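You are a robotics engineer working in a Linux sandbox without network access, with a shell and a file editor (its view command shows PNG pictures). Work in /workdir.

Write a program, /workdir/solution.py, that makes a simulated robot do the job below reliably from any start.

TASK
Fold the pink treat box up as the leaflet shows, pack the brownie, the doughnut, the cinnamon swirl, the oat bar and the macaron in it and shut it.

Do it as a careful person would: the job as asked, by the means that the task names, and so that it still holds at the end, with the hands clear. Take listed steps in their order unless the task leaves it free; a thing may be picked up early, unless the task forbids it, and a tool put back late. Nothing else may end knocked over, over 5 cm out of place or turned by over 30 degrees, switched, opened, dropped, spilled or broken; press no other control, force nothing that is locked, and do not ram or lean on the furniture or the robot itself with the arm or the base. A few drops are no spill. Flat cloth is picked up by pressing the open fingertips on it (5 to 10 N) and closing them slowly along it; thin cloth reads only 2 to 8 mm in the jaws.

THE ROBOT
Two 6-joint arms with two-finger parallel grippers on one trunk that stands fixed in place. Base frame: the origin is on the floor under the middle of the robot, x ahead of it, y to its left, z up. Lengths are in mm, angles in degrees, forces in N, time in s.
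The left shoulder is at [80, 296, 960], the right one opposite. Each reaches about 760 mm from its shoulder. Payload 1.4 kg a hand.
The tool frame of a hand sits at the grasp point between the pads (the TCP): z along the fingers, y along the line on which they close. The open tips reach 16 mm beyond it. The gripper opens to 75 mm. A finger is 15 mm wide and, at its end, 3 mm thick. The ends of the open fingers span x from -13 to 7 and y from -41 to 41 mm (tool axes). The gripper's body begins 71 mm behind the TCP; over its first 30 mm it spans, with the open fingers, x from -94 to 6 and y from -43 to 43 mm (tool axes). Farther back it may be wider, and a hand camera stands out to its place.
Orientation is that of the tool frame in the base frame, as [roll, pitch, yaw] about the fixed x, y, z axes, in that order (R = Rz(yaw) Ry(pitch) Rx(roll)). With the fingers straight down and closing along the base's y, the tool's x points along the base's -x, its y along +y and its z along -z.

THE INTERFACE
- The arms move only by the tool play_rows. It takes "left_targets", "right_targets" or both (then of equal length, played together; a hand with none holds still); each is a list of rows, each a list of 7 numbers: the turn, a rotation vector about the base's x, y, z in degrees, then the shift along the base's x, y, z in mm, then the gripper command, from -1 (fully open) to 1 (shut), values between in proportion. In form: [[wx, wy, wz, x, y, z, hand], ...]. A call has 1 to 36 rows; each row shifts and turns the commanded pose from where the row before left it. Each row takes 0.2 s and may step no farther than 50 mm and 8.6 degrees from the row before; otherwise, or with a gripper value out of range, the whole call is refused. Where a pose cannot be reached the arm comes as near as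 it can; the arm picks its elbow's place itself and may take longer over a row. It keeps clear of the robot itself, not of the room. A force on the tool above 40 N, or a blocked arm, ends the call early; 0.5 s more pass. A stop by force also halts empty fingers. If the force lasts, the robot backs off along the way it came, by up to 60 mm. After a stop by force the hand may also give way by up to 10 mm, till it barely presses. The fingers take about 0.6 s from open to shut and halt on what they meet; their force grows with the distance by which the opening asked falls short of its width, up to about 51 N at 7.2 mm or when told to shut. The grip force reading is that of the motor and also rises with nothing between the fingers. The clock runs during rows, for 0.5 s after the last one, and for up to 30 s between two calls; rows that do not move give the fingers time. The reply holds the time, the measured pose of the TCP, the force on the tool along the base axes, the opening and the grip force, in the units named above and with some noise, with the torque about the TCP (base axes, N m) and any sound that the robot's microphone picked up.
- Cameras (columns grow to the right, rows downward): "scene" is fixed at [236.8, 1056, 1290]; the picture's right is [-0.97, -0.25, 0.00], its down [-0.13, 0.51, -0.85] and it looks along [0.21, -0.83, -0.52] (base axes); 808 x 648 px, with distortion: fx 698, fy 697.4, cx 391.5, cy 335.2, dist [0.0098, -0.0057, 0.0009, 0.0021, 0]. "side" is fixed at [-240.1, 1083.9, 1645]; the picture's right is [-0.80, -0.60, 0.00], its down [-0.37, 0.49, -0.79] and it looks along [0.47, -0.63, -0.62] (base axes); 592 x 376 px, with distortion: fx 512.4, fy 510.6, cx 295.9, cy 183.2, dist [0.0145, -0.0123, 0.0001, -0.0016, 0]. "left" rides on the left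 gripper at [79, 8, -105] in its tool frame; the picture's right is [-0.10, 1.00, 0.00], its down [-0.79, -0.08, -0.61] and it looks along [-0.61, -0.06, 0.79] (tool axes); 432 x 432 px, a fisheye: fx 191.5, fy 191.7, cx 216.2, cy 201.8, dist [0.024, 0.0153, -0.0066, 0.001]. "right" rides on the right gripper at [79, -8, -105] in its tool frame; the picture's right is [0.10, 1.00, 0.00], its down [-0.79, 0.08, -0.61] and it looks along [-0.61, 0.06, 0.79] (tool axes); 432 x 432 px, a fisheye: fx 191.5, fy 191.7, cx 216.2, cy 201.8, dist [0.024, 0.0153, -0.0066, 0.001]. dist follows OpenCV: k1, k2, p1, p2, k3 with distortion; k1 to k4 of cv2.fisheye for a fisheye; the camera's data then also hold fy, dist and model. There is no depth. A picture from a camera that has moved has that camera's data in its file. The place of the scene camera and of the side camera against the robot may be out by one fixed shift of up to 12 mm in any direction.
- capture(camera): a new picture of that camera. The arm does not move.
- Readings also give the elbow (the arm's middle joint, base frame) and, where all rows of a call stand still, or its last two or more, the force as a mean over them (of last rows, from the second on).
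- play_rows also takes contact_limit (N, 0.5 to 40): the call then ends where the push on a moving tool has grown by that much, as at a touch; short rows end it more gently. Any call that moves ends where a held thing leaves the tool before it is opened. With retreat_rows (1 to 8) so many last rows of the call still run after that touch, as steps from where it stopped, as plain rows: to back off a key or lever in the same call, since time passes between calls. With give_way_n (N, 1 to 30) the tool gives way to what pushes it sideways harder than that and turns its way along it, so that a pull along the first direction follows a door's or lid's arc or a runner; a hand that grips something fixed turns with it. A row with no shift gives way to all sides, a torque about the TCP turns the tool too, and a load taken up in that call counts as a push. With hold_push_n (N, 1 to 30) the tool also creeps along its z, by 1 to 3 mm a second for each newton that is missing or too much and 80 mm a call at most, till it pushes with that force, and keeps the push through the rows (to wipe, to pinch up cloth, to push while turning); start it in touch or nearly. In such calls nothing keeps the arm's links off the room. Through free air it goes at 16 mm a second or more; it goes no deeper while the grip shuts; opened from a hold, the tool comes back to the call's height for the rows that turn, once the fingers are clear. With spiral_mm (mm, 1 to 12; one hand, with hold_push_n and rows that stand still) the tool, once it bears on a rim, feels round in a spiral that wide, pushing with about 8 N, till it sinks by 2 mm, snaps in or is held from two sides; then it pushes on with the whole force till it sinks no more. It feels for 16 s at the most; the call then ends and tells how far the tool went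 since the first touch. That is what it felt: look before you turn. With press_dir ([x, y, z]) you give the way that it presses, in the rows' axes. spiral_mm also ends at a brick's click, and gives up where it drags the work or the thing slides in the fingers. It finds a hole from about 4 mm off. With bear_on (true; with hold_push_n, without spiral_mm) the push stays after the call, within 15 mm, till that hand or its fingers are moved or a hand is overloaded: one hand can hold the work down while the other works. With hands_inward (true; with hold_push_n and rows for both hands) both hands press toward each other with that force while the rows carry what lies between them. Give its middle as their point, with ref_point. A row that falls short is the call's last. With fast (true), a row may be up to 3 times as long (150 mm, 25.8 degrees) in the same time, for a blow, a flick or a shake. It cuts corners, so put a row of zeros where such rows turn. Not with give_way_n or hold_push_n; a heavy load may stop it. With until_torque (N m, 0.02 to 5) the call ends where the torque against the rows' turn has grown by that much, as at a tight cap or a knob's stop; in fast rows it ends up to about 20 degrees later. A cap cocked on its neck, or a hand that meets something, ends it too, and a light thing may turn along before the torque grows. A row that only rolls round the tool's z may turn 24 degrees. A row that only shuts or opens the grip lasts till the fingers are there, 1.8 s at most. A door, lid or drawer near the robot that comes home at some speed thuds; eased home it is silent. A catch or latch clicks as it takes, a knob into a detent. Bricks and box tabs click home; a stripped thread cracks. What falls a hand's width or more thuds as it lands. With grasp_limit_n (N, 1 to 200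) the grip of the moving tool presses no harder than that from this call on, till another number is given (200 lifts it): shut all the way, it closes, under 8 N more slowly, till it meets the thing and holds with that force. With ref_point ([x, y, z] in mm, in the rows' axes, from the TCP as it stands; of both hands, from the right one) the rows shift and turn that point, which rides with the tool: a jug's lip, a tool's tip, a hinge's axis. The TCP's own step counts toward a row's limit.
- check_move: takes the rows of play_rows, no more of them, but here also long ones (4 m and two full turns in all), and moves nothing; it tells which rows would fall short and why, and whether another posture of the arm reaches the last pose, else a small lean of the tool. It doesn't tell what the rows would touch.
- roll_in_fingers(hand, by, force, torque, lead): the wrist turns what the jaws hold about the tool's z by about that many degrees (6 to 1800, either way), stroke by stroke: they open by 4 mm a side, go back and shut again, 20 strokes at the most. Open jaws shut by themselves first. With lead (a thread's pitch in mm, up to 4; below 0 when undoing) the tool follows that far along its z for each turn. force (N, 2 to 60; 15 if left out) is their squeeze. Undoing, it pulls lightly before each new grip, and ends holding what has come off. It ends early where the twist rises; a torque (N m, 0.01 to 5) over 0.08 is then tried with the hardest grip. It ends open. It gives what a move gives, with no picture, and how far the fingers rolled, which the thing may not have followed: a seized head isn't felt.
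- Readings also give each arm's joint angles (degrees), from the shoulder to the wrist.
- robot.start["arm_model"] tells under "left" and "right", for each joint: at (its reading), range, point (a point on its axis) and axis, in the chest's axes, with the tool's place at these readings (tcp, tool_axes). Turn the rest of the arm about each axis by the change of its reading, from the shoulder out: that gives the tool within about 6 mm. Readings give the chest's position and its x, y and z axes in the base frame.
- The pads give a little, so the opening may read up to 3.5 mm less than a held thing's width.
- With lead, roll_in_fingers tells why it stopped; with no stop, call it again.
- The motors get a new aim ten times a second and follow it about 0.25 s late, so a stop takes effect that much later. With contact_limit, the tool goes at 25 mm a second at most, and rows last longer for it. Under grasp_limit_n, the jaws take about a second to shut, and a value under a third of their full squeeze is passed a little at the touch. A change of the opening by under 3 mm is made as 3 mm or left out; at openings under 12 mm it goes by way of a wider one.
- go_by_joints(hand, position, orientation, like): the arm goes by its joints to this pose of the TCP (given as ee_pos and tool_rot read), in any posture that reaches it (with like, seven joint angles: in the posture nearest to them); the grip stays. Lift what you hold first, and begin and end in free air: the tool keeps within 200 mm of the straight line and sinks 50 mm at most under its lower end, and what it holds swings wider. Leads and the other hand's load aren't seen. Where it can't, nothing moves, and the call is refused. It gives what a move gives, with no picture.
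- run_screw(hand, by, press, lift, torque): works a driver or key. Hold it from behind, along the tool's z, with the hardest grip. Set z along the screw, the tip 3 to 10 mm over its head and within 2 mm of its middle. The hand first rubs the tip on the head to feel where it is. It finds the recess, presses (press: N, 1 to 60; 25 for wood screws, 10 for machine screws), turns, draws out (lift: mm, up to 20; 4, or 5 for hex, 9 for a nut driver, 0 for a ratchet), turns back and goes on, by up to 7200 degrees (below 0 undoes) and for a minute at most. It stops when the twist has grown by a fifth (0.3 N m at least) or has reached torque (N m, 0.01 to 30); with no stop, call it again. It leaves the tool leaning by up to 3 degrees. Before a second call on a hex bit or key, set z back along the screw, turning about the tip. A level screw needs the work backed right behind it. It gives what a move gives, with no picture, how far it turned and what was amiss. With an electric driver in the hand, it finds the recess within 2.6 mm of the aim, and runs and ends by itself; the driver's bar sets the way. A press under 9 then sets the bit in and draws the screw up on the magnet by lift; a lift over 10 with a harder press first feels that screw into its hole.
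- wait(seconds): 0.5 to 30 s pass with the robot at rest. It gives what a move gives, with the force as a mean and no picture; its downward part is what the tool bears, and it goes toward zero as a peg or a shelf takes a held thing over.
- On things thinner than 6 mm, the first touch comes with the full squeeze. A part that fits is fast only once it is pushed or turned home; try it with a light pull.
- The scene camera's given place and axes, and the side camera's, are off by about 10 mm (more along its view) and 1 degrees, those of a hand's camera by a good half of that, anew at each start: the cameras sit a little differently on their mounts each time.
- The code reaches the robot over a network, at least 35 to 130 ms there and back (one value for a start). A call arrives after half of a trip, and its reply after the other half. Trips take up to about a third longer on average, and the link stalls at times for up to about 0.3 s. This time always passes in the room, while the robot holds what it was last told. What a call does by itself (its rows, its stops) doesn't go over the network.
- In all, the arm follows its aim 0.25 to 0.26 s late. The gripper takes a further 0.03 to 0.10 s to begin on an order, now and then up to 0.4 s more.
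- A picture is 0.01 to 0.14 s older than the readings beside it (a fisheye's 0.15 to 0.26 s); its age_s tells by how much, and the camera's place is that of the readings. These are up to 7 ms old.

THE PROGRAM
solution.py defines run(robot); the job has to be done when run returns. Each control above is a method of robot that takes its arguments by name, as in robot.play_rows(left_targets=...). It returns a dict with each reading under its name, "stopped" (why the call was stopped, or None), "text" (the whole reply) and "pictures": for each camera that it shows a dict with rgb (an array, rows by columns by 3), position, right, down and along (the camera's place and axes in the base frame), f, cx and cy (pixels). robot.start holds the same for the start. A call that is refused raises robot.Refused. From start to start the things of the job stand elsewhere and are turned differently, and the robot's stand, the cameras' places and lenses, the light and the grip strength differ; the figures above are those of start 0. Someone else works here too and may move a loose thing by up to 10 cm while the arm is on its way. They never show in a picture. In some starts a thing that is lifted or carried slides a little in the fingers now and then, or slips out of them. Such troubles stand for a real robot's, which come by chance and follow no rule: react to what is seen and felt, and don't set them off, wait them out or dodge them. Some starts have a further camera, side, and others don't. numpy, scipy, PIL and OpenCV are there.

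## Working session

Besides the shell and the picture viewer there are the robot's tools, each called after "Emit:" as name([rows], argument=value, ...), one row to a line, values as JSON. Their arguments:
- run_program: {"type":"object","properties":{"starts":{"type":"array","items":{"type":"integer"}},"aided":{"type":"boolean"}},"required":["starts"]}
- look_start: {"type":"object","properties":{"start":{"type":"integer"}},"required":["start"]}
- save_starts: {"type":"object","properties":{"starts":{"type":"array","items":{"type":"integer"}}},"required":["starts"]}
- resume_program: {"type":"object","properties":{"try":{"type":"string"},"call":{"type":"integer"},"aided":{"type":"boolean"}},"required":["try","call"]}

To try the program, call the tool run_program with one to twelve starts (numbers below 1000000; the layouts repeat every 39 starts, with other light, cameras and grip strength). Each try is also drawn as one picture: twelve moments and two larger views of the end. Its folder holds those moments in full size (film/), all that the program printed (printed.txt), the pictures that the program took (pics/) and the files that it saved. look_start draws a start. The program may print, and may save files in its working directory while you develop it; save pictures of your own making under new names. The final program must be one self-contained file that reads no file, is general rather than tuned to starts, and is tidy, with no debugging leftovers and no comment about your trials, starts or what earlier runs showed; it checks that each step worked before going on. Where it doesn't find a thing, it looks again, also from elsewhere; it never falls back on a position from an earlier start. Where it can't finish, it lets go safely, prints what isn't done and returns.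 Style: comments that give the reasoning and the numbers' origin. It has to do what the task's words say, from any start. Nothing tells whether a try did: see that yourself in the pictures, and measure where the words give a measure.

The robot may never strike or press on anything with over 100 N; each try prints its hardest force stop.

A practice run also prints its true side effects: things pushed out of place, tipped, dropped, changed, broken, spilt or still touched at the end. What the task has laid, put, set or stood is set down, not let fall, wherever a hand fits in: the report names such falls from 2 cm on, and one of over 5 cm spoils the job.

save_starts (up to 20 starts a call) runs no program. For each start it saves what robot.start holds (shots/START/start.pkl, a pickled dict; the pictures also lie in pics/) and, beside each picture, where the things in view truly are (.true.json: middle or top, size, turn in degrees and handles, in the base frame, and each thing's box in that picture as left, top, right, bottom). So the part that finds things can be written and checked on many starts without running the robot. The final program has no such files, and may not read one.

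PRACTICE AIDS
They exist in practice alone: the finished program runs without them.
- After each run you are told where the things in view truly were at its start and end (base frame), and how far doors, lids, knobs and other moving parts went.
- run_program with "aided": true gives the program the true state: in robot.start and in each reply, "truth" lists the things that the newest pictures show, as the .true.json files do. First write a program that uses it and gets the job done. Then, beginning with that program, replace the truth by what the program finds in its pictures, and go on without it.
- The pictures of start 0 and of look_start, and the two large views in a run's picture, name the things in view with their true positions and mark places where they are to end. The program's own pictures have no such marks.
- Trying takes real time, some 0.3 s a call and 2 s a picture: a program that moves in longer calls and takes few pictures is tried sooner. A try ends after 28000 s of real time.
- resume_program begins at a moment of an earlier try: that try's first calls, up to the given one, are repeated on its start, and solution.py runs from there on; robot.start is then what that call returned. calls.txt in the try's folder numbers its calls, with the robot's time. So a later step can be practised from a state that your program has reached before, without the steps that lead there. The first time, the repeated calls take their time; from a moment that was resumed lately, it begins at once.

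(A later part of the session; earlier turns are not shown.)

```bash
cd /workdir; cat src/9_job.py
```

```text
# -------------------------------------------------------------------------------- the job

# Calibration poses: how far from the arm's foot they are centred, then for each the hand's
# (yaw, lean, toward) and the fingertips' (ahead, left, height).  They spread all joint angles.
LOOKS = {
    "left": (340, [(0, 0, 0, -20, 30, 150), (80, 0, 0, 0, -40, 110), (80, 30, 0, 60, 20, 80),
                   (0, 30, 90, 0, 100, 80), (0, 30, -90, 20, -70, 80), (-70, 20, 180, -20, 50, 90),
                   (-85, 25, 0, 90, 60, 80), (-85, 0, 0, 40, 20, 50)]),
    "right": (420, [(0, 0, 0, 0, -60, 130), (50, 0, 0, 20, -70, 110), (45, 25, -55, 60, -90, 90),
                    (0, 25, 0, 100, -40, 110), (0, 35, 0, 140, 10, 75), (-40, 30, -30, 90, -20, 75),
                    (-50, 25, 70, 50, 10, 90), (-50, 0, 0, 20, 20, 80)])}


class Job:
    """The steps of the job.  Each one raises Stopped unless it is seen to have worked."""

    def __init__(self, robot):
        self.link = Link(robot)
        self.left, self.right = Arm(self.link, "left"), Arm(self.link, "right")
        self.box = self.room = self.packer = None

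    def calibrate(self, arm, box_sigma):
        centre, looks = LOOKS[arm.side]
        azimuth = bearing(self.box.pose[:3, 3] - MOUNT[arm.side])
        frame, shots = planar(*MOUNT[arm.side][:2], azimuth, TABLE) @ shift(centre, 0, 0), []
        arm.anchor()
        for yaw, lean, toward, *spot in looks:
            options = [frame @ tool_at(hanging(k * yaw, k * lean, toward), spot)
                       for k in (1, 0.85, 0.7, 0.5)]
            arm.travel(max(options, key=lambda T: min(5, arm.margin(T))), OPEN)
            self.link.wait(0.5)
            shots.append((self.link.capture(arm.side), arm.read))
        arm.calibration, self.box.pose = calibrate(arm.side, shots, self.box.pose,
                                                   self.box.angles, box_sigma)
        return [view for view, _ in shots]

    def survey(self):
        cameras = list(self.link.robot.start["pictures"])
        place = find_blank([self.link.capture(camera) for camera in cameras])
        if place is None:
            raise Stopped("the blank is not in sight")
        self.box = Box(self.link, place)
        views = self.calibrate(self.left, (40, 40, 5))
        self.left.park()
        views += [self.box.register(camera) for camera in cameras if camera not in MOUNT]
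        self.room = Room([self.left.view(), self.right.view(), *views], self.box.pose)

    def draw_near(self, hinge):
        """Slide the box under a fingertip until the left hand can work at hinge(box)."""
        arm, box = self.left, self.box

        def ease(place):
            return hinge(Box(self.link, planar(*place, TABLE))).ease

        for least in (4, 1, 1, 1):
            if ease(box.place) > least:
                return
            places = [box.place + (x, y, 0) for x in range(-180, 61, 20) for y in range(-80, 161, 20)
                      if box.place[0] + x > self.room.edge + 85]
            cost = self.room.crowding(places, box.angles) + norm(places - box.place) / 15
            goal = places[np.argmin(cost - [3 * ease(place) for place in places])]
            upright = hanging(bearing(box.pose[:3, 3] - MOUNT["left"]))
            R = arm.above(tool_at(upright, apply(box.pose, (0, 30, 0))), 60)[:3, :3]

            def spot(place, z):
                return tool_at(R, apply(planar(*place, TABLE), (0, 30, z)))

            box.approach(arm, lambda: spot(box.place, 60), 0)
            # 10 N of pressure; the table's friction then takes about 5.5 N to overcome.
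            force = vec(*5.5 * polar(bearing(goal - box.place)), -10)
            route = self.room.route(box.place, goal, box.angles)
            arm.follow([(spot(box.place, 8), 0)]
                       + [(loaded("left", spot(box.place, 1), force * EZ), 0)] * 3
                       + [(loaded("left", spot(place, 1), force), 0) for place in route], pace=10)
            arm.follow([(shift(0, 0, z) @ arm.now, 0) for z in (0, 5, 70)])
            box.pose = planar(*goal, TABLE)
            box.look(arm)
        raise Stopped("the blank does not slide")

    def carry(self, goal):
        """Slide the box to a place by the upright panel that the left hand holds."""
        arm, box = self.left, self.box
        grip = inv(box.pose) @ arm.target
        arm.follow([(planar(*place, TABLE) @ grip, 0)
                    for place in self.room.route(box.place, goal, box.angles)])
        box.pose = planar(*goal, TABLE)

    def bring(self, least_y, tolerance=(15, 25, 8), spot=None):
        """Move the box to its working place by its right side, unless it is there."""
        arm, box = self.left, self.box
        goal = self.room.place(box.angles, least_y, spot)

        def right_side(box):
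            return Hinge(box, arm, (96.5, 0), 0, [(0, 0, 30), (0, 0, 70)])

        for slack in (1, 1.5, 2, 3):
            if (np.abs(box.place - goal) / tolerance < slack).all():
                return
            self.right.park()
            self.draw_near(right_side)
            hinge = right_side(box)
            hinge.way_round = max((1, -1), key=lambda way: min(
                arm.margin(planar(*place, TABLE) @ tool_at(hanging(90 * way), (96.5, 0, 30)))
                for place in (box.place, goal)))
            u = 40 * cos(box.angles["right side"])
            hinge.approach(0, u, 70, TIP, 40, 115)
            arm.follow([(hinge.at(0, u, 32), 40), (hinge.at(0, 0, 32), 0)], squeeze=25)
            arm.check_grip("right side", *ONE_LAYER)
            self.carry(goal)
            arm.follow([(hinge.at(0, u, z), 40) for z in (32, 32, 32, 75)], squeeze=200)
            box.look(arm)
        raise Stopped("the box does not come to its working place")

    def fold_flap(self, name, least_y, top, seconds):
        """Fold a flap from flat.  One that points at the robot is lifted farther out."""
        flap, near = Flap(self.box, self.left, name), name.startswith("left")
        if flap.angle:                              # an earlier go has bent it: see how far
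            flap.approach(0, 0, 80, TIP, OPEN)
        if flap.angle < 18:
            if near:
                self.bring(least_y, (6, 40, 3), flap.edge)
            flap.lift()
        flap.pinch()
        if near:
            self.carry(self.room.place({**self.box.angles, name: 90}, least_y))
        flap.overfold(top, seconds)
        return flap

    def fold_side(self, name):
        if name == "right side":
            self.draw_near(lambda box: Flap(box, self.left, name))
        else:
            self.bring(190)
        self.fold_flap(name, 190, 136, 6)
        self.box.check(name, 65)

    def calibrate_right(self):
        self.bring(190)
        self.left.park()
        self.calibrate(self.right, (0.5, 0.5, 0.1))
        self.right.park()

    def lift_inner_wall(self):
        self.bring(190)
        if self.box.angles["inner wall"] < 18:      # much steeper, it would not lift the front wall
            Flap(self.box, self.left, "inner wall").lift()

    def fold_ear(self, name):
        # The farther out the table's edge keeps the box, the more it has to be before the arm.
        self.bring(190 + 2 * max(0, self.room.edge - 285), (20, 20, 10))
        fold_ear(self.box, self.left, name)
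        self.box.check(name, 60)

    def raise_front(self):
        if self.box.angles["inner wall"] < 12:
            self.lift_inner_wall()
        self.bring(190, (25, 30, 12))
        pin_base(self.box, self.left)
        raise_front_wall(self.box, self.right)
        self.right.park()
        self.left.move(shift(0, 15, 90) @ self.left.now)
        self.box.check("front wall", 25)

    def lock_front(self):
        box, left, right = self.box, self.left, self.right
        if box.angles["wall top"] > 80:             # a hand was stopped only after the click
            return
        self.bring(140)
        pin_base(box, left)
        hinge = Hinge(box, right, (-55, -79), -90, [(-35, 70, 80), (0, 0, 60), (0, 0, 17)], CANTS[3:])
        square = {name: 90 for name in PANELS if name.endswith(("side", "ear", "front wall"))}
        self.link.sounds, sprung = "", None
        try:
            roll_inner_wall(hinge)
            sprung = box.angles, box.ranges
            box.angles, box.ranges = {**box.angles, **square, "wall top": 55, "inner wall": 121}, {}
            left.follow([(shift(*box.pose[:3, :3] @ away) @ left.now, 0)
                         for away in ((0, 0, 8), (0, 25, 80), (65, 25, 80))])
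            for y in (-75, -78, -72, -75):
                if press_wall_top(box, left, 70, y, hinge) and "click" in self.link.sounds:
                    break
        finally:
            if "click" in self.link.sounds:
                box.angles.update({"wall top": 88, "inner wall": 92})
            elif sprung:
                box.angles, box.ranges = sprung
            rise = TABLE + 90 - apply(left.now, TIP)[2]
            left.follow([(shift(0, y, rise) @ left.now, 0) for y in (10, 130)])
            if hinge.where(TIP)[1] < 45:
                let_front_wall_go(hinge)
        right.park()
        if "click" not in self.link.sounds:
            raise Stopped("the tabs have not clicked")

    def fold_lid_part(self, name):
        self.bring(140, (20, 40, 10))
        if name == "flap":
            # Left at about 55 degrees, it keeps clear of the wings, and is tucked in later.
            self.fold_flap(name, 140, 108, 0)
            self.box.check(name, 35)
        else:
            self.fold_flap(name, 140, 125, 2).flatten(160 if name == "right wing" else 150)
            self.box.check(name, 72)

    def raise_back(self):
        self.bring(140, (20, 40, 10))
        crease_back_wall(self.box, self.left)
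        press_wall_top(self.box, self.left, 0, -76)   # each grip on it eases the tabs out a little

    def pack(self):
        self.bring(100, (45, 45, 20) if self.packer else (20, 20, 10))
        self.packer = self.packer or Packer(self.box, self.room, self.left, self.right)
        self.link.food = True
        self.packer.pack_one()

    def shut(self):
        box, lid = self.box, Lid(self.box, self.left, self.right)
        self.right.park()
        if box.angles["lid"] < 10:
            self.bring(100, (40, 40, 15))
        lid.swing_over()
        try:
            lid.tuck()
            lid.press_home()
        finally:
            box.expect({"back wall": (89, 35, 90), "lid": (91, 25, 93), "flap": (88, 30, 90)})
        lid.look_from_front()
        self.right.park()
        box.check("lid", 175 - box.angles["back wall"])

    def steps(self):
        """(what is done, method, arguments), in order."""
        return [("find the blank", self.survey),
                ("fold the right side", self.fold_side, "right side"),
                ("calibrate the right arm", self.calibrate_right),
                ("fold the left side", self.fold_side, "left side"),
                ("lift the inner wall's edge", self.lift_inner_wall),
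                *((f"fold the {where} ear", self.fold_ear, f"{where} ear")
                  for where in ("right front", "left front", "left back", "right back")),
                ("raise the front wall", self.raise_front),
                ("lock the front wall", self.lock_front),
                *((f"fold the lid's {name}", self.fold_lid_part, name)
                  for name in ("flap", "right wing", "left wing")),
                ("raise the back wall", self.raise_back),
                *((f"pack treat {i + 1} of 5", self.pack) for i in range(len(TREATS))),
                ("shut the lid", self.shut)]

    def clear_hands(self):
        for action in (Arm.withdraw, Arm.park):
            for arm in sorted((self.left, self.right), key=lambda a: -a.now[2, 3]):
                try:
                    action(arm)
                except Stopped as why:
                    print(why)

    def attempt(self, what, method, *arguments):
        """Try a step up to four times, and tell whether it has worked."""
        for retry in range(4):
            try:
                if retry and self.room:
                    self.box.search(self.left.view())
                method(*arguments)
                return True
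            except MISHAPS as why:
                print(f"{what}: {why}")
                self.clear_hands()
        return False


def run(robot):
    job = Job(robot)
    steps = job.steps()
    for i, step in enumerate(steps):
        if not job.attempt(*step):
            print("Not done:", ", ".join(what for what, *_ in steps[i:]))
            return
    print("The box is folded, packed and shut.")
```

```bash
cd /workdir; cat src/8b_pack.py
```

```text
# -------------------------------------------------------------------------------- packing

GRASP = vec(-3, 0, 6)               # where between the pads a treat's middle is held
GENTLE = 4                          # N; soft food keeps a dent from about 7 N on
FIRST = operator.itemgetter(0)


def reach(arm, T):
    """An arm's least margin on its way down to a pose."""
    return min(arm.margin(shift(0, 0, z) @ T) for z in (0, 40, 85))


class Packer:
    """Finds the treats and carries them into the box."""

    def __init__(self, box, room, left, right):
        self.box, self.room, self.arms = box, room, (right, left)
        self.waiting = [Treat(name) for name in TREATS]
        self.packed = {}                            # treat: its pose in the box's frame
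        self.lost = []                              # those that have slipped, in order
        self.shunned = []                           # poses at which a hand has been stopped
        self.board = box.pose @ shift(40, -250, 0)  # until it is seen: the table before the box

    def in_box(self, place):
        return (np.abs(apply(inv(self.box.pose), (*place[:2], 0))[:2]) < (96.5, 79)).all()

    def level(self, place):
        """Height of what a treat at that place lies on."""
        on_board = (np.abs(apply(inv(self.board), (*place[:2], 0))[:2]) < BOARD).all()
        return TABLE + (CARD if self.in_box(place) else BOARD_HEIGHT * on_board)

    def around(self, T, half):
        return np.maximum(apply(T, footprint(half)), (self.room.edge, -np.inf, 0))

    def fallen(self, treat):
        return treat.pose is not None and self.in_box(treat.pose[:2, 3])

    def update(self, sight, treats, region=None):
        """Note where treats show, and give those that do.  Unknown ones are sought in the region."""
        seen = []
        for treat in itertools.filterfalse(self.fallen, treats):
            T, shown = treat.pose, False
            if T is not None:
                T, _, share = sight.fit(treat, place_of(T), T[2, 3])
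                shown = share > 0.45 and apart(T, treat.pose) < 18
            if not shown and (T is not None or region is not None):
                # Where all the others are known, a further lookalike can only be this treat.
                others = self.others(treat)
                last = T is None and len(others) == len(TREATS) - 1
                image = sight.alike(treat) * sight.beside(others) if last else sight.chance[treat.name]
                place = sight.search(image, treat.half, TABLE + 25, range(0, treat.symmetry, 15),
                                     region if T is None else self.around(treat.pose, (150,)))
                T, share, alike = sight.fit(treat, place, self.level(place))
                shown = (share > 0.55 and sight.lost is treat if self.in_box(place)
                         else share > 0.27 or last and alike > 0.5)
            if shown and sight.covers(treat, T):
                treat.pose = T
                treat.opening = min(OPEN, treat.width + (12 if self.fallen(treat) else 24))
                seen.append(treat)
        return seen

    def sight(self, arm):
        return Sight(arm, [treat for treat in self.others(None) if treat in self.packed])

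    def look_down(self, T):
        """Look at a place from 30 cm above it, with the right hand unless it is out of reach.

        An arm jams at full stretch, so what neither reaches is looked at from farther back."""
        def options():
            for back, arm, lean in itertools.product(range(0, 301, 50), self.arms,
                                                     (0, 8, -8, 16, -16, 24, 32)):
                out = bearing(T[:3, 3] - MOUNT[arm.side])
                spot = T[:3, 3] - vec(*back * polar(out), 0)
                yield arm, tool_at(hanging(out, lean, out), spot, vec(58, 0, 200))

        arm, target = max(options(), key=lambda option: min(5, Arm.margin(*option)))
        self.go(arm, target, 130)
        if not (self.lost and self.in_box(T[:2, 3])):
            return self.sight(arm)
        self.box.look(arm)
        return self.sight(arm).inside(self.box.pose, self.lost[-1])

    def go(self, arm, target, height):
        for other in self.arms:
            if other is not arm:
                other.park()
        arm.travel(target, OPEN, height)
        arm.anchor()

    def survey(self):
        """Find the board and the missing treats, looking farther afield while there are any.

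        The others keep their poses, which may come from a closer look."""
        def missing():
            return [treat for treat in self.waiting if treat.pose is None]

        for _ in range(3):
            before, sight = self.board, self.look_down(self.board)
            self.board = planar(*sight.search(sight.wood, BOARD, TABLE + BOARD_HEIGHT,
                                              range(0, 180, 4), self.around(before, (380,))), TABLE)
            if apart(self.board, before) < 50:
                break
        near, inside = self.around(self.board, BOARD + 90), self.around(self.box.pose, (90, 75))
        afield = np.r_[self.around(self.board, BOARD + 160), self.around(self.box.pose, (200,))]
        corners = sorted((self.board @ shift(*130 * polar(angle), 0) for angle in range(45, 360, 90)),
                         key=lambda T: T[0, 3])         # what is raked ends up on the near side
        self.update(sight, missing(), near)
        for T, region in [(self.box.pose, inside), *((T, near) for T in corners),
                          *((T, afield) for T in (self.box.pose @ shift(0, -50, 0), *corners))]:
            if missing():
                self.update(self.look_down(T), missing(), region)

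    def others(self, treat):
        for other, place in self.packed.items():
            other.pose = self.box.pose @ place
        return [t for t in (*self.waiting, *self.packed) if t is not treat and t.pose is not None]

    def free_place(self, treat, frame, half, wish, spacing):
        """The pose nearest to a wished (x, y, yaw) at which a treat lies within a rectangle and
        apart from the others.  It is given in the box's frame."""
        steps, choices = np.array(list(itertools.product(*[range(-100, 101, 5)] * 2, [0]))), []
        for yaw in (0, 90):
            T = planar(*wish) @ planar(0, 0, yaw)
            outlines = apply(T, footprint(treat.half, 10)) + steps[:, None]
            room = (half - np.abs(outlines[..., :2])).min(axis=(1, 2))
            for other in self.others(treat):
                room = np.minimum(room, other.distance(apply(frame, outlines)) - spacing)
            cost = norm(steps) + yaw / 2 - 50 * room.clip(None, 0)
            choices.append((cost.min(), shift(*steps[cost.argmin()]) @ T))
        return inv(self.box.pose) @ frame @ min(choices, key=FIRST)[1]

    def slot(self, treat):
        """Its place in the 166 by 126 mm that the wings, the flap and the back ears leave."""
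        return self.free_place(treat, self.box.pose @ shift(0, 3, CARD), (83, 63), (*treat.slot, 0), 3)

    def relay(self, treat):
        """A place on the board from which the left hand can take it over."""
        wish = inv(self.board) @ planar(380, 30, -45)
        return self.free_place(treat, self.board @ shift(0, 0, BOARD_HEIGHT), BOARD - 12,
                               (*wish[:2, 3].clip(45 - BOARD, BOARD - 45), yaw_of(wish)), 25)

    def ease(self, treat, arm, T, gap):
        """How freely a hand comes down to T: its clearance in mm, unless the reach is tighter.

        Card gives way, so the walls may be brushed."""
        margin = reach(arm, T)
        if margin < 2:
            return margin - 12
        hand = apply(T, np.r_[finger(gap, 1), finger(gap, -1)])
        x, y, z = apply(inv(self.box.pose), hand).T
        inward = np.minimum(95 - np.abs(x), 72.5 - np.abs(y - 1.7))
        walls = distance(np.c_[inward if self.in_box(T[:2, 3]) else -10 - inward, z - 57])
        lid = distance(np.c_[np.abs(x) - 100, 120 - y, z - 50 - 0.52 * (y - 79)])   # with its wings
        failures = sum(norm(rotvec(inv(bad) @ T)) < 20 and apart(bad, T) < 25
                       for bad in self.shunned)
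        return min(9, margin, walls + 3, lid,
                   *(t.distance(hand) for t in self.others(treat))) - 4 * failures

    def release(self, treat, arm, grip, goal):
        """The best way to set a held treat down: its ease, and the hand's pose in the box's frame.

        Where the reach asks for it, the treat is set down a little aslant.  Up to a lean of 30
        degrees the camera stays over the walls."""
        out = bearing(apply(self.box.pose, goal[:3, 3]) - MOUNT[arm.side]) - self.box.place[2]
        options = []
        for tilt in (tilt for tilt in (0, 8, 16) if -grip[2, 2] > cos(31 - tilt)):
            T = pose(turn(vec(*polar(out - 90), 0), tilt) @ goal[:3, :3], goal[:3, 3])
            T = shift(0, 0, goal[2, 3] - apply(T, footprint(treat.half))[:, 2].min()) @ T
            # Held, the treat is centred between the fingers, which then barely need to open.
            options += [(self.ease(treat, arm, self.box.pose @ hand, treat.width - 1) - tilt / 8, hand)
                        for hand in T @ treat.turns @ grip]
        return max(options, key=FIRST)

    def plan(self, treat, goal):
        """The best way to move a treat: its ease, the arm, and the grip in the treat's frame."""
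        plans = []
        for lean, arm in itertools.product((-8, 0, 7, 14, 22, 30), self.arms):
            # The fingers' lowest corner stays 3.5 mm over what the treat lies on.
            height = 3.5 + 10 * cos(lean) + 10 * sin(abs(lean))
            grips = treat.turns @ tool_at(hanging(0, lean), height * EZ, GRASP)
            take, grip = max(((self.ease(treat, arm, treat.pose @ grip, treat.opening), grip)
                              for grip in grips), key=FIRST)
            leave = self.release(treat, arm, grip, goal)[0]
            plans.append((min(take, leave) - abs(lean - 15) / 20, arm, grip))
        return max(plans, key=FIRST)

    def rake(self, treat):
        """Draw a treat that is too far to be gripped toward the right arm, with two fingertips.

        They stay 9 mm high: the stretched arm sags by up to 5, and must not hook the board.  A bar
        that lies across is drawn by its nearer end: lengthwise it is gripped 80 mm farther out."""
        arm, out = self.arms[0], bearing(treat.pose[:3, 3] - MOUNT["right"])
        frame = planar(*treat.pose[:2, 3], out, treat.pose[2, 3])
        lying = inv(frame) @ treat.pose
        far = apply(lying, footprint(treat.half))[:, 0].max()
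        across = treat.symmetry == 180 and abs(lying[1, 0]) > sin(50)
        side, gap = (-np.copysign(24, lying[0, 0]) * lying[1, 0], 0) if across else (0, 22)

        def behind(lean, pull, z):
            return frame @ tool_at(hanging(0, lean), (far + 12 + lean / 3 - pull, side, z),
                                   TIP + 7 * EX)

        lean = max(range(0, 61, 5), key=lambda lean: min(5, reach(arm, behind(lean, 0, 9))))
        treat.pose = None
        self.go(arm, behind(lean, 0, 50), 85)
        arm.follow([(behind(lean, *spot), gap) for spot in ((0, 50), (0, 9), (95, 9), (85, 60))],
                   pace=8)

    def aim(self, treat, ease, arm, grip):
        """Bring the hand over a treat, and give the grip unless the plan no longer holds.

        The treat may be moved meanwhile, so the last look is from just over the treats' tops."""
        T = treat.pose @ grip
        self.go(arm, shift(0, 0, 70) @ T, 85)
        for z, treats in ((70, self.waiting), (32, [treat])):
            arm.move(shift(0, 0, z) @ T, pace=15)
            if self.fallen(treat):                  # a wall may hide it now, so go by the box
                lying = inv(self.box.pose) @ treat.pose
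                self.box.look(arm)
                treat.pose = self.box.pose @ lying
            elif treat not in self.update(self.sight(arm), treats):
                treat.pose = None
                self.shunned.append(T)
                return None
            grip = min(treat.turns @ grip, key=lambda grip: norm(rotvec(inv(T) @ treat.pose @ grip)))
            before, T = T, treat.pose @ grip
            if apart(T, before) > 15 or self.ease(treat, arm, T, treat.opening) < min(ease - 3, 1):
                return None
        return grip

    def pick(self, treat, arm, T):
        """Grip a treat and lift it.  Jaws that close further on the way show that it slips."""
        arm.follow([(shift(0, 0, z) @ T, treat.opening) for z in (32, 32, 15, 0, 0)], pace=15)
        arm.move(T, 0, rows=6, squeeze=GENTLE)
        arm.check_grip(treat.name, treat.width - 16, treat.width + 8)
        gap = arm.gap
        for z in (15, 80):
            arm.move(shift(0, 0, z) @ T, pace=15)
            arm.check_grip(treat.name, gap - 3, gap + 3)

    def way_in(self, treat, arm, T):
        """Where on the hand's way to T in the box the held treat is 15 mm past the walls."""
        here, there = (apply(inv(self.box.pose), hand[:3, 3])[:2] for hand in (arm.now, T))
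        room = vec(95, 72.5) - max(treat.half) - 15
        inside = here.clip(np.minimum(-room, there), np.maximum(room, there))
        entry = shift(*self.box.pose[:3, :2] @ (inside - there)) @ T
        return entry if reach(arm, entry) > 2 else T

    def put(self, treat, arm, grip, goal):
        """Carry the held treat over the wall, set it down and see that it lies there.

        It clears the wall even if it has slid down to the fingertips.  Then it goes on only 14 mm
        over the tallest treat, so that it cannot fall far."""
        box, gap = self.box, arm.gap
        on_board = not self.in_box(apply(box.pose, goal[:3, 3]))
        for tries_left in (3, 2, 1, 0):
            ease, release = self.release(treat, arm, grip, goal)
            if ease < -9 or not tries_left:
                raise Stopped("the box has moved")
            T = box.pose @ release
            entry = T if on_board else self.way_in(treat, arm, T)
            arm.travel(shift(0, 0, 42) @ entry, 0, 92, pace=25, squeeze=GENTLE)
            arm.move(shift(0, 0, 42) @ T, pace=20)
            if on_board or box.look(arm) < 20 and reach(arm, box.pose @ release) > 1.5:
                break
        if arm.gap < gap - 10:
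            raise Stopped(f"the {treat.name} has slipped")
        T = box.pose @ release
        arm.follow([(shift(0, 0, z) @ T, 0) for z in (42, 12, 5, 0, -1)], pace=15)
        arm.follow([(T, gap + 9)] * 4 + [(shift(0, 0, 80) @ T, gap + 9)], pace=15)
        sight = Sight(arm)
        if sight.chance["card"][sight.mask(T @ inv(grip), treat.hull) > 0].mean() > 0.55:
            raise Stopped(f"the {treat.name} does not lie in its place")
        return release @ inv(grip)

    def put_back(self, treat, arm, taken):
        """Set a treat that is still held down where it was taken, so that it does not fall."""
        for _ in range(3):
            with suppress(Stopped):
                if arm.opening == 0 and arm.gap > 15:
                    arm.anchor()
                    arm.move(arm.now, squeeze=GENTLE)
                    arm.check_grip(treat.name, 15, OPEN)
                    arm.travel(shift(0, 0, 10) @ taken, 0, 92, pace=20, squeeze=GENTLE)
                    arm.follow([(taken, 0)] * 2 + [(taken, treat.opening)] * 4)

    def move(self, treat, goal):
        """Carry a treat to a pose in the box's frame, and give the pose at which it then lies.

        Gives None, and leaves it alone, if from close by it lies otherwise than was thought."""
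        ease, arm, grip = self.plan(treat, goal)
        taken = None
        try:
            grip = self.aim(treat, ease, arm, grip)
            if grip is None:
                return None
            taken, treat.pose = treat.pose @ grip, None
            self.pick(treat, arm, taken)
            return self.put(treat, arm, grip, goal)
        except MISHAPS:
            self.shunned.append(arm.target)
            if taken is not None:
                self.lost.append(treat)
                self.put_back(treat, arm, taken)
            raise

    def straighten(self, treat):
        """Move a treat that has slipped into the box to its place, if need be and fingers fit."""
        goal, lying = self.slot(treat), inv(self.box.pose) @ treat.pose
        if apart(goal, lying) > 10 and self.lost.count(treat) < 3 and self.plan(treat, goal)[0] > -9:
            return self.move(treat, goal)
        return lying

    def pack_one(self):
        """Pack the first treat that can go straight in; while none can, bring one nearer."""
        for least in [-3] * 7 + [-9] * 2:               # of ease; in the end a tight fit will do
            if any(treat.pose is None for treat in self.waiting):
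                self.survey()
            seen = [treat for treat in self.waiting if treat.pose is not None]
            if not seen:
                raise Stopped(f"the {self.waiting[0].name} is not in sight")
            fallen = next(filter(self.fallen, seen), None)
            ready = fallen or next((t for t in seen if self.plan(t, self.slot(t))[0] > least), None)
            away = {treat: norm((treat.pose[:3, 3] - MOUNT["right"])[:2]) for treat in seen}
            treat, lying = ready or min(seen, key=away.get), None
            if fallen:
                print(f"The {treat.name} has slipped into the box.")
                lying = self.straighten(treat)
            elif ready:
                lying = self.move(treat, self.slot(treat))
            elif self.plan(treat, self.relay(treat))[0] > least:
                self.move(treat, self.relay(treat))
            elif away[treat] > 450 and treat.pose[0, 3] > self.room.edge + 140:
                self.rake(treat)
            if lying is not None:
                self.waiting.remove(treat)
                self.packed[treat] = lying
                return
        raise Stopped(f"the {treat.name} cannot be gripped")
```

```bash
cd /workdir; tools/lg 126_start22; tools/lg 126_start22 6 | head -60; echo; tools/lg 126_start20 16 | head -90
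```

```text
## 126_start22
59 PRINT fold the right side: TEST look draw_near+20
411 PRINT lift the inner wall's edge: TEST look lift+14
459 PRINT fold the right front ear: TEST grip fold_ear+21
521 PRINT fold the left front ear: TEST grip fold_ear+24
561 PRINT fold the left front ear: the box does not look as it should
574 PRINT fold the left front ear: the box is out of reach
582 PRINT fold the left front ear: the box is out of reach
589 PRINT FAIL fold the left front ear
501 DONE fold the right front ear RS=80 LS=79 RFE=90 IW=23 409,219,0 
## 126_start22
502 == 6 fold the left front ear (call 327)
509 look l fold_ear+18 #46 d3 n121 a0.99 z0.8 err -0.9,-0.5,-0.2
512 look l fold_ear+18 #47 d1 n132 a0.99 z1.7 err -2.2,0.2,-0.2
514 m l fold_ear+20 p-99,-113,30 e0,-1,1 F0,0,1 g20.2/0 | 410,216,0
514 m l fold_ear+21 p-99,-113,30 e0,-1,1 F-1,-0,-2 g2.2/53 | 409,217,0 LS=84
516 m l fold_ear+21 p-99,-113,30 e1,-1,0 F0,-0,3 g2.2/29 | 409,217,0
521 m l fold_ear+23 p-84,-41,30 e5,-5,3 F1,0,8 g2.5/29 | 408,217,0 LFE=154
521 m l fold_ear+24 p-84,-41,30 e5,-5,3 F1,1,7 g2.2/28 | 408,217,0
521 PRINT fold the left front ear: TEST grip fold_ear+24
538 look l fold_ear+18 #48 d3 n193 a0.99 z0.4 err -2.2,1.0,0.3 LFE=85(85) LS=66(69)
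541 look l fold_ear+18 #49 d1 n189 a0.99 z0.2 err -1.2,-0.1,0.2 LFE=85(85) LS=65(69)
543 m l fold_ear+20 p-63,-79,33 e-0,0,0 F1,-1,-0 g9.7/0 | 394,219,-3
544 m l fold_ear+21 p-64,-79,33 e-1,0,-0 F-1,-0,0 g2.2/40 | 393,219,-4
545 m l fold_ear+21 p-63,-79,33 e-1,0,0 F-2,1,-0 g2.2/28 | 393,219,-3
550 m l fold_ear+23 p-86,-43,29 e2,-7,2 F1,-1,4 g2.2/29 | 311,266,42 LS=73 LFE=110
551 m l fold_ear+24 p-87,-43,29 e2,-7,2 F1,-1,3 g2.2/29 | 310,266,43
560 ! heard : thud
560 m l fold_ear+26 p-68,-76,87 e0,1,-1 F-1,-0,-2 g29.9/0 | 300,216,101 LFE=70 IW=18
561 ! heard : thud
561 look l fold_ear+28 #51 d-1 n0 a0.00 z0.0 err 298.3,-218.5,-282.3 LFE=85(70) LS=73(73)
561 PRINT fold the left front ear: the box does not look as it should
574 PRINT fold the left front ear: the box is out of reach
582 PRINT fold the left front ear: the box is out of reach
589 PRINT FAIL fold the left front ear

## 126_start20
1354 == 16 pack treat 2 of 5 (call 887)
1359 m r aim+7 p179,-167,90 e-0,0,2 F-3,-1,-0 g75.0/0 | 409,102,-1
1360 treats c891 c2,1,0(+0.55) d4,2,0(+0.58) o3,1,0/-2(?0.05) b6,0,0/0(?0.07)
1364 m r aim+7 p186,-163,88 e-1,0,-1 F3,2,0 g75.0/0 | 409,102,-1
1365 treats c895 c1,2,0(+0.50) d4,2,0(?0.47) o3,1,0/-2(?0.07) b6,0,0/0(?0.00)
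1366 m r aim+7 p186,-162,53 e-0,1,2 F-0,0,1 g75.0/0 | 409,102,-1
1368 treats c898 c-4,2,0(+0.39)
1370 m r pick+2 p181,-162,21 e-0,-0,2 F-2,-1,2 g75.0/0 | 409,102,-1
1373 m r pick+3 p183,-162,21 e1,-0,2 F1,-0,0 g48.7/3 | 409,102,-1
1374 m r pick+4 p183,-162,21 e1,-0,2 F1,-0,-0 g48.7/3 | 409,102,-1
1375 m r pick+7 p182,-161,34 e0,0,-0 F1,0,0 g35.1/0 | 409,102,-1
1377 m r put_back+6 p182,-162,34 e0,-0,1 F4,2,1 g11.3/0 | 409,102,-1
1378 m r put_back+7 p182,-162,34 e0,-0,0 F1,-0,1 g0.0/5 | 409,102,-1
1378 m r put_back+7 p182,-162,34 e0,-0,0 F2,0,1 g0.0/5 | 409,102,-1
1378 PRINT pack treat 2 of 5: right arm: stopped in row 2 (right hand): the held thing left the tool; the commanded pose is now the measured one
1396 treats c920 c0,-2,0(+0.52)
1396 board 508,-132,96 507,-131,-84
1401 m r aim+7 p184,-174,87 e-2,-1,-2 F3,2,0 g74.6/0 | 409,102,-1
1402 treats c924 c0,-1,0(+0.50) d2,2,0(+0.59) o3,0,0/-2(?0.05) b6,0,0/0(?0.06)
1403 m r aim+7 p186,-172,53 e-0,0,2 F0,-1,1 g74.6/0 | 409,102,-1
1404 treats c927 c-4,-2,0(+0.39)
1407 m r pick+2 p182,-174,21 e-0,-1,2 F-1,-0,1 g74.6/0 | 409,102,-1
1410 m r pick+3 p183,-172,21 e1,1,2 F2,-1,3 g45.3/3 | 409,102,-1
1411 m r pick+4 p183,-172,21 e1,1,2 F3,1,2 g45.3/4 | 409,102,-1
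1413 m r pick+7 p181,-172,32 e-0,0,-2 F-0,-1,-1 g25.7/0 | 409,102,-1
1415 m r put_back+6 p182,-172,33 e0,-0,1 F-4,-2,1 g0.0/15 | 409,102,-1
1416 m r put_back+7 p183,-172,33 e1,-0,1 F-2,-1,0 g0.0/16 | 409,102,-1
1416 PRINT pack treat 2 of 5: right arm: stopped in row 2 (right hand): the held thing left the tool; the commanded pose is now the measured one
1432 treats c948 c0,-2,0(+0.50)
1432 board 512,-132,96 507,-131,-84
1438 m r aim+7 p187,-173,89 e-2,1,0 F-2,-2,-0 g75.0/0 | 409,102,-1
1439 treats c952 c-1,2,0(+0.47) d2,2,0(?0.39) o3,0,0/-2(?0.13) b6,0,0/0(?0.02)
1441 m r aim+7 p188,-169,53 e-0,1,2 F-1,-0,1 g75.0/0 | 409,102,-1
1442 treats c955 c-4,4,0(+0.38)
1444 m r pick+2 p184,-170,21 e0,-1,2 F-1,-1,1 g75.0/0 | 409,102,-1
1448 m r pick+3 p185,-170,19 e1,-1,0 F4,2,1 g49.2/4 | 409,102,-1
1448 m r pick+4 p185,-170,19 e1,-1,0 F2,1,1 g49.2/4 | 409,102,-1
1450 m r pick+7 p184,-170,33 e-0,-1,-1 F1,1,-0 g38.4/0 | 409,102,-1
1451 m r put_back+6 p184,-170,33 e0,-0,0 F-3,-1,2 g16.8/0 | 409,102,-1
1452 m r put_back+7 p185,-169,34 e0,1,1 F-1,-0,0 g0.0/0 | 409,102,-1
1453 m r put_back+7 p185,-170,34 e0,1,0 F0,-0,2 g0.0/0 | 409,102,-1
1453 PRINT pack treat 2 of 5: right arm: stopped in row 2 (right hand): the held thing left the tool; the commanded pose is now the measured one
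1470 treats c977 c0,-3,0(+0.48)
1470 board 512,-128,96 507,-131,-84
1474 m r aim+7 p194,-177,89 e-0,-0,-0 F1,2,-0 g75.0/0 | 409,102,-1
1476 treats c981 c0,-1,0(+0.49) d2,2,0(?0.56) o3,0,0/-2(?0.04) b6,0,0/0(?0.07)
1477 m r aim+7 p195,-176,53 e0,-1,2 F1,-1,1 g75.0/0 | 409,102,-1
1478 treats c984 c-5,-0,0(+0.40)
1480 m r pick+2 p190,-175,20 e0,-0,1 F-1,-1,2 g75.0/0 | 409,102,-1
1484 m r pick+3 p191,-174,21 e1,1,2 F2,1,2 g46.0/3 | 409,102,-1
1485 m r pick+4 p191,-174,21 e1,1,2 F2,1,2 g46.0/3 | 409,102,-1
1486 m r pick+7 p190,-174,33 e0,0,-1 F-1,0,1 g32.4/0 | 409,102,-1
1488 m r put_back+6 p191,-174,33 e1,1,1 F3,0,3 g0.0/2 | 409,102,-1
1489 m r put_back+7 p191,-174,33 e1,0,0 F2,1,2 g0.0/2 | 409,102,-1
1489 PRINT pack treat 2 of 5: right arm: stopped in row 2 (right hand): the held thing left the tool; the commanded pose is now the measured one
1501 PRINT FAIL pack treat 2 of 5
```

```bash
cd /workdir; cat src/8a_treats.py; cat src/8c_shut.py
```

```text
# ----------------------------------------------------------------------- finding the treats

BOARD, BOARD_HEIGHT = vec(95, 125), 12.0            # half sizes and thickness of the serving board
# Half sizes (one for what is round), height, the heights between which it shows its own colour,
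# and its place in the box: the round ones at the back, which is filled first.
TREATS = {"macaron": ((21.5,), 24, (4, 20), (0, 41)),
          "cinnamon swirl": ((26,), 22, (6, 16), (54, 35)),
          "doughnut": ((26,), 23, (8, 16), (-54, 35)),
          "oat bar": ((37.5, 20), 22, (22,), (34, -25)),
          "brownie": ((25, 25), 28, (0, 28), (-45, -25))}
SHADED = {"oat bar": (0, 22), "brownie": (28,)}     # the heights that show in the box instead
# Logs of red/green, blue/green, brightness and grain, less those of the board: their means and
# spreads as measured in pictures.  A thing with several looks has several rows.
COLOURS = [
    ("brownie", (0.01, 0.30, -0.85, 0.37), (0.073, 0.18, 0.17, 0.64)),
    ("brownie", (-0.14, 0.53, -0.65, 0.10), (0.055, 0.08, 0.15, 0.6)),
    ("doughnut", (0.07, -0.02, 0.08, 0.72), (0.036, 0.08, 0.18, 0.37)),
    ("doughnut", (-0.05, 0.20, 0.18, 0.93), (0.057, 0.1, 0.18, 0.35)),
    ("cinnamon swirl", (0.08, 0.05, -0.22, 0.74), (0.056, 0.11, 0.16, 0.39)),
    ("oat bar", (0.06, -0.14, 0.07, -0.03), (0.026, 0.08, 0.1, 0.45)),
    ("macaron", (-0.53, 0.02, 0.25, 0.10), (0.038, 0.057, 0.12, 0.64)),
    ("board", (0.00, -0.01, 0.00, -0.20), (0.012, 0.024, 0.067, 0.29)),
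    ("board", (0.02, -0.06, -0.23, 0.46), (0.047, 0.094, 0.16, 0.41)),
    ("board", (-0.02, 0.05, 0.10, -0.24), (0.015, 0.028, 0.072, 0.35)),
    ("table", (-0.56, 0.40, 0.03, -0.74), (0.025, 0.038, 0.16, 0.63)),
    ("card", (0.00, 0.69, 0.29, -0.56), (0.045, 0.053, 0.17, 0.75)),
    ("card", (0.11, 0.58, -0.50, 0.70), (0.055, 0.12, 0.2, 0.75)),
    ("robot", (-0.32, 0.66, -0.55, -0.16), (0.032, 0.061, 0.22, 0.76)),
    ("unknown", (-0.1, 0.2, -0.1, 0.5), (0.3, 0.4, 0.6, 1))]

# What a treat passes for in a slanting view, with the light's sheen on it.
LOOKALIKE = {"cinnamon swirl": "doughnut", "doughnut": "cinnamon swirl", "oat bar": "doughnut"}


def footprint(half, z=0.0):
    """Outline of a disc (one half size) or a rectangle (two)."""
    if len(half) == 1:
        return np.array([(*half[0] * polar(angle), z) for angle in range(0, 360, 20)])
    return edge_points(symmetric(half * vec(1, -1), half), 15, 0)[0] + z * EZ


def distance(beyond):
    """Least signed distance of points from a block, given how far each lies beyond its faces."""
    return (norm(beyond.clip(0)) + beyond.max(axis=-1).clip(None, 0)).min(axis=-1)


@functools.cache
def finger(gap, side):
    """Points on one finger in the tool frame; it widens toward the hand's body."""
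    return np.array([(x, side * (gap / 2 + y), 16 - up)
                     for up in range(0, 89, 8) for y in (0, finger_thickness(up))
                     for x in np.linspace(7, -np.interp(up, (0, 25, 45, 60, 70),
                                                        (12, 26, 42, 62, 94)), 5)])


class Treat:
    """A treat, and where it was last seen."""

    def __init__(self, name):
        self.half, self.height, coloured, self.slot = TREATS[name]
        self.name, self.width, self.pose = name, 2 * self.half[-1], None
        self.opening = OPEN                         # of the jaws, as they come down to it
        # The blurred rim does not count for its colour.
        self.hull, self.shaded = (np.concatenate([footprint(0.93 * vec(*self.half), z) for z in zs])
                                  for zs in (coloured, SHADED.get(name, coloured)))
        self.symmetry = 15 if len(self.half) == 1 else 90 if np.ptp(self.half) == 0 else 180
        self.turns = np.array([planar(0, 0, yaw) for yaw in range(0, 360, self.symmetry)])

    def distance(self, points):
        p = apply(inv(self.pose), points)
        across = np.abs(p[..., :2]) if len(self.half) == 2 else norm(p[..., None, :2])
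        return distance(np.concatenate([across - self.half, p[..., 2:] - self.height], axis=-1))


class Sight:
    """A hand camera's view with, for each thing, the chance that a pixel shows it."""

    def __init__(self, arm, ignored=()):
        self.view = view = arm.view()
        self.lost = None
        light = np.log(view.rgb.sum(axis=2))
        colour = cv2.GaussianBlur(np.dstack([view.red, view.blue, light]), (0, 0), 1)
        self.slope = np.hypot(*map(norm, np.gradient(colour, axis=(0, 1))))
        grain = cv2.medianBlur(np.uint8(np.minimum(1000 * self.slope, 255)), 9)
        colour = np.dstack([colour, np.log(np.float32(grain) + 5)])
        # The oat bar differs from the board by less than the light on the board varies, so each
        # pixel is compared with the plain wood around it.
        self.wood = wood = (view.blue < -0.45) & (np.abs(view.red) < 0.13)
        colour -= np.median(colour[wood], axis=0) if wood.sum() > 8000 else (0, -0.7, 0.6, 3)
        for limits in ((0.12, 0.25, 0.5, 0.4), (0.04, 0.09, 0.2, 0.4)):
            plain = np.float32((np.abs(colour) < limits).all(axis=2))
            colour -= (cv2.blur(colour * plain[..., None], (121, 121))
                       / (cv2.blur(plain, (121, 121)) + 0.03)[..., None])
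        odds = {}
        for name, mean, spread in COLOURS:              # Student's t with 8 degrees of freedom
            squares = np.float32(((colour - mean) / spread) ** 2).sum(axis=2)
            odds[name] = odds.get(name, 0) + (1 + squares / 8) ** -6 / float(np.prod(spread))
        self.fingers = sum(self.mask(arm.now, finger(arm.gap, side)) for side in (1, -1))
        self.clear = self.beside(ignored)
        self.chance = {name: self.clear * odds[name] / sum(odds.values()) for name in odds}

    def beside(self, treats):
        """The pixels that show neither the fingers nor one of these treats."""
        hidden = self.fingers + sum(self.mask(t.pose, np.r_[t.hull, t.shaded]) for t in treats)
        return cv2.dilate(hidden, np.ones((5, 5))) == 0

    def alike(self, treat):
        return self.chance[treat.name] + self.chance.get(LOOKALIKE.get(treat.name), 0)

    def inside(self, box, lost):
        """Take whatever is not card in the box for the treat that was lost on its way there.

        In that shade the treats look much alike, but all are greener than the card."""
        rim = np.int32(self.view.project(apply(box @ shift(0, 8, 0), footprint((92, 80), 54))))
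        within = cv2.fillPoly(np.zeros(self.clear.shape, np.uint8), [rim], 1) * self.clear > 0
        tint = cv2.GaussianBlur(self.view.red + self.view.blue, (0, 0), 1)[within]
        food = soft_step((-0.16 - tint) / 0.04)
        for name, chance in self.chance.items():
            chance[within] = {lost.name: food, "card": 1 - food}.get(name, 0)
        self.lost = lost
        return self

    def mask(self, T, points):
        hull = cv2.convexHull(np.int32(16 * self.view.project(apply(T, points))))
        return cv2.fillConvexPoly(np.zeros(self.slope.shape, np.uint8), hull, 1, shift=4)

    def covers(self, treat, T):
        """Whether a treat at T would lie within the lens's circle and not behind the hand."""
        pixels = self.view.project(apply(T, treat.hull)) - [self.view.data[k] for k in ("cx", "cy")]
        return (norm(pixels).max() < 205 and pixels[:, 1].max() < 30
                and self.fingers[self.mask(T, treat.hull) > 0].mean() < 0.05)

    def search(self, image, half, height, yaws, region):
        """(x, y, yaw) at which a footprint covers the most of an image within a region."""
        image = np.float32(image * self.mask(shift(0, 0, height), region * (1, 1, 0)))
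        return match([self.view], [image], height, 4, [footprint(half)], yaws)[0]

    def fit(self, treat, place, z):
        """A treat's pose near a place, by colour and outline.

        Also gives the shares of its outline that show it, and it or its lookalike."""
        hull = treat.shaded if np.isclose(z, TABLE + CARD) else treat.hull
        own, alike = self.chance[treat.name], self.alike(treat)
        inside = alike - 0.4 * (sum(self.chance.values()) - self.chance["robot"])
        outline = 10 * self.slope.clip(0, 0.08) - 0.5

        def score(place):
            mask = self.mask(planar(*place, z), hull)
            rim = cv2.morphologyEx(mask, cv2.MORPH_GRADIENT, np.ones((3, 3)))
            return inside[mask > 0].sum() + outline[rim > 0].sum()

        T = planar(*climb(score, place, (4, 4, 6 * (len(treat.half) - 1)), 4)[0], z)
        mask = self.mask(T, hull) > 0
        return T, *(image[mask].sum() / (mask.sum() + 100) for image in (own, alike))


# ------------------------------------------------------------------------------- shutting

class Lid:
    """Shuts the lid.  The left hand pushes it from behind; the right hand first keeps the box
    from sliding away and then serves as a shoehorn for the flap."""

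    HORN = vec(7, 0, 16)            # the corner of the right fingertips that is lowest when canted

    def __init__(self, box, left, right):
        self.box, self.left, self.right = box, left, right
        self.back = Hinge(box, left, (0, 79), 90,
                          [(-20, 150, 70), (-40, 10, 160), (-40, 0, 100), (0, -130, 56)])
        self.front = Hinge(box, right, (-5, 79), -90,
                           [(-45, 160, 35), (5, 190, 76), (-28, 141, 48)], CANTS[4:])

    def pushing(self, angle, r, lean, force=0.0, wall=90.0, off=0.0):
        """The left fingertips on the lid's back, r from its hinge."""
        normal = polar(wall + angle - 90)
        spot = 53.2 * polar(wall) + r * polar(wall + angle) + (CARD + off) * normal + (0, CARD / 2)
        return self.back.at(lean, *spot, TIP, *force * normal[::-1]), 0

    def horn(self, lean, u, z, force=0.0):
        return self.front.at(lean, u, z, self.HORN, 0, force), 0

    def swing_over(self):
        """Raise the lid and hold it 30 degrees short of shut."""
        box, left, right = self.box, self.left, self.right

        def under(wall, angle, lean, depth, off=0.0):
            """The side of the fingers against the lid's far edge, that far up from their tips."""
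            edge = 53.2 * polar(wall) + 149.3 * polar(wall + angle)
            spot = edge - depth * polar(lean + 90) + (finger_thickness(depth) + off) * polar(lean)
            return self.back.at(lean, *spot), 0

        def behind():
            wall, angle = box.angles["back wall"], box.angles["lid"]
            return (under(wall, angle, -20, 40, 40) if wall + angle < 65
                    else self.pushing(angle, 115, -40, 0, wall, 30))[0]

        # From behind the lid the camera would see only its shadowed side, so it looks from above.
        # After an earlier go the lid may stand upright, 200 mm high.
        height = 165 if box.angles["lid"] < 10 else 235
        box.approach(left, lambda: left.above(behind(), height), 0, height)
        wall, angle = box.angles["back wall"], box.angles["lid"]
        left.travel(behind(), 0, height)
        self.front.approach(-45, 185, 40, self.HORN, 0, 90)
        right.follow([self.horn(-45, 157, 31)])
        box.expect({"back wall": (48, 20, 90), "lid": (35, 0, 70)})     # if it has to be let go
        if wall + angle < 65:
            left.follow([under(wall + (75 - wall - angle) * k, angle, -20 - 20 * k, 40 - 10 * k)
                         for k in np.linspace(0, 1, 10)], pace=20)
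        left.follow([self.pushing(angle, 115, -40), self.pushing(angle, 70, -40, 1.5)], pace=20)
        box.pose = box.pose @ shift(0, -6, 0)       # it has slid up to the right hand
        left.follow([self.pushing(a, 70 + 0.7 * a, a / 6 - 40, 2.5 - a / 50)
                     for a in np.linspace(angle + 5, 56, 12)]
                    # Back toward the hinge, to leave room; the crease takes 150 N mm.
                    + [self.pushing(56, r, -30, 150 / r) for r in np.linspace(110, 35, 8)], pace=12)

    def tuck(self):
        """Bend the flap under, and let it slide down the right fingers into the box."""
        box, left, right = self.box, self.left, self.right

        def flap_edge():
            angle = box.angles["back wall"] + box.angles["lid"]
            return ((53.2 * polar(box.angles["back wall"]) + 147.8 * polar(angle)
                     + 44 * polar(angle + box.angles["flap"])) * (-1, 1) + (0, CARD / 2))

        box.expect({"back wall": (88, 84, 90), "lid": (62, 45, 75), "flap": (57, 30, 80)})
        right.follow([self.horn(-45, 225, 45), self.horn(-35, 225, 100)])
        box.look(right)
        right.follow([self.horn(-10, *flap_edge() + (30, 0)), self.horn(5, *flap_edge() + (18, -12))])
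        box.look(right)
        # The fingers sink as the flap's edge does, or it would jam against them like a pawl.  They
        # pass 7 mm over the front wall, and end 9 mm inside it and 12 mm below its top.
        u, z = np.maximum(flap_edge() + (6, -12), 70)
        right.follow([self.horn(5 - 30 * k, u + (141 - u) * k, z + (64 - z) * k ** 0.8, 3.5 * k)
                      for k in np.linspace(0, 1, 16)], pace=6)
        for force in (3.5, 5, 6.5):
            right.follow([self.horn(-25, 141, 64, force)] * 3, pace=6)
            if self.front.where(self.HORN)[0] < 140:
                break
        else:
            raise Stopped("the flap does not bend under")
        right.follow([self.horn(-28, 139, 44, force)] * 3, pace=6)
        left.follow([self.pushing(a, r, -30, 4) for a, r in ((62, 50), (64, 65), (68, 70), (76, 74),
                                                            (83, 78), (83, 78))], pace=3)
        right.follow([self.horn(-35, 155, 70, 1), self.horn(-35, 190, 110)], pace=12)
        right.park()

    def press_home(self):
        left = self.left
        left.follow([self.pushing(a, r, -10, 3) for a, r in ((83, 100), (85, 120), (91, 120))], pace=4)
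        left.link.wait(5)                           # the creases set meanwhile
        left.follow([(shift(0, 0, z) @ left.now, 0) for z in (10, 80)], pace=10)
        left.park()

    def look_from_front(self):
        """From low before the box, a lid that has come up again stands out against the table."""
        self.right.travel(self.horn(-35, 225, 70)[0], 0, 100)
        self.box.look(self.right)
```

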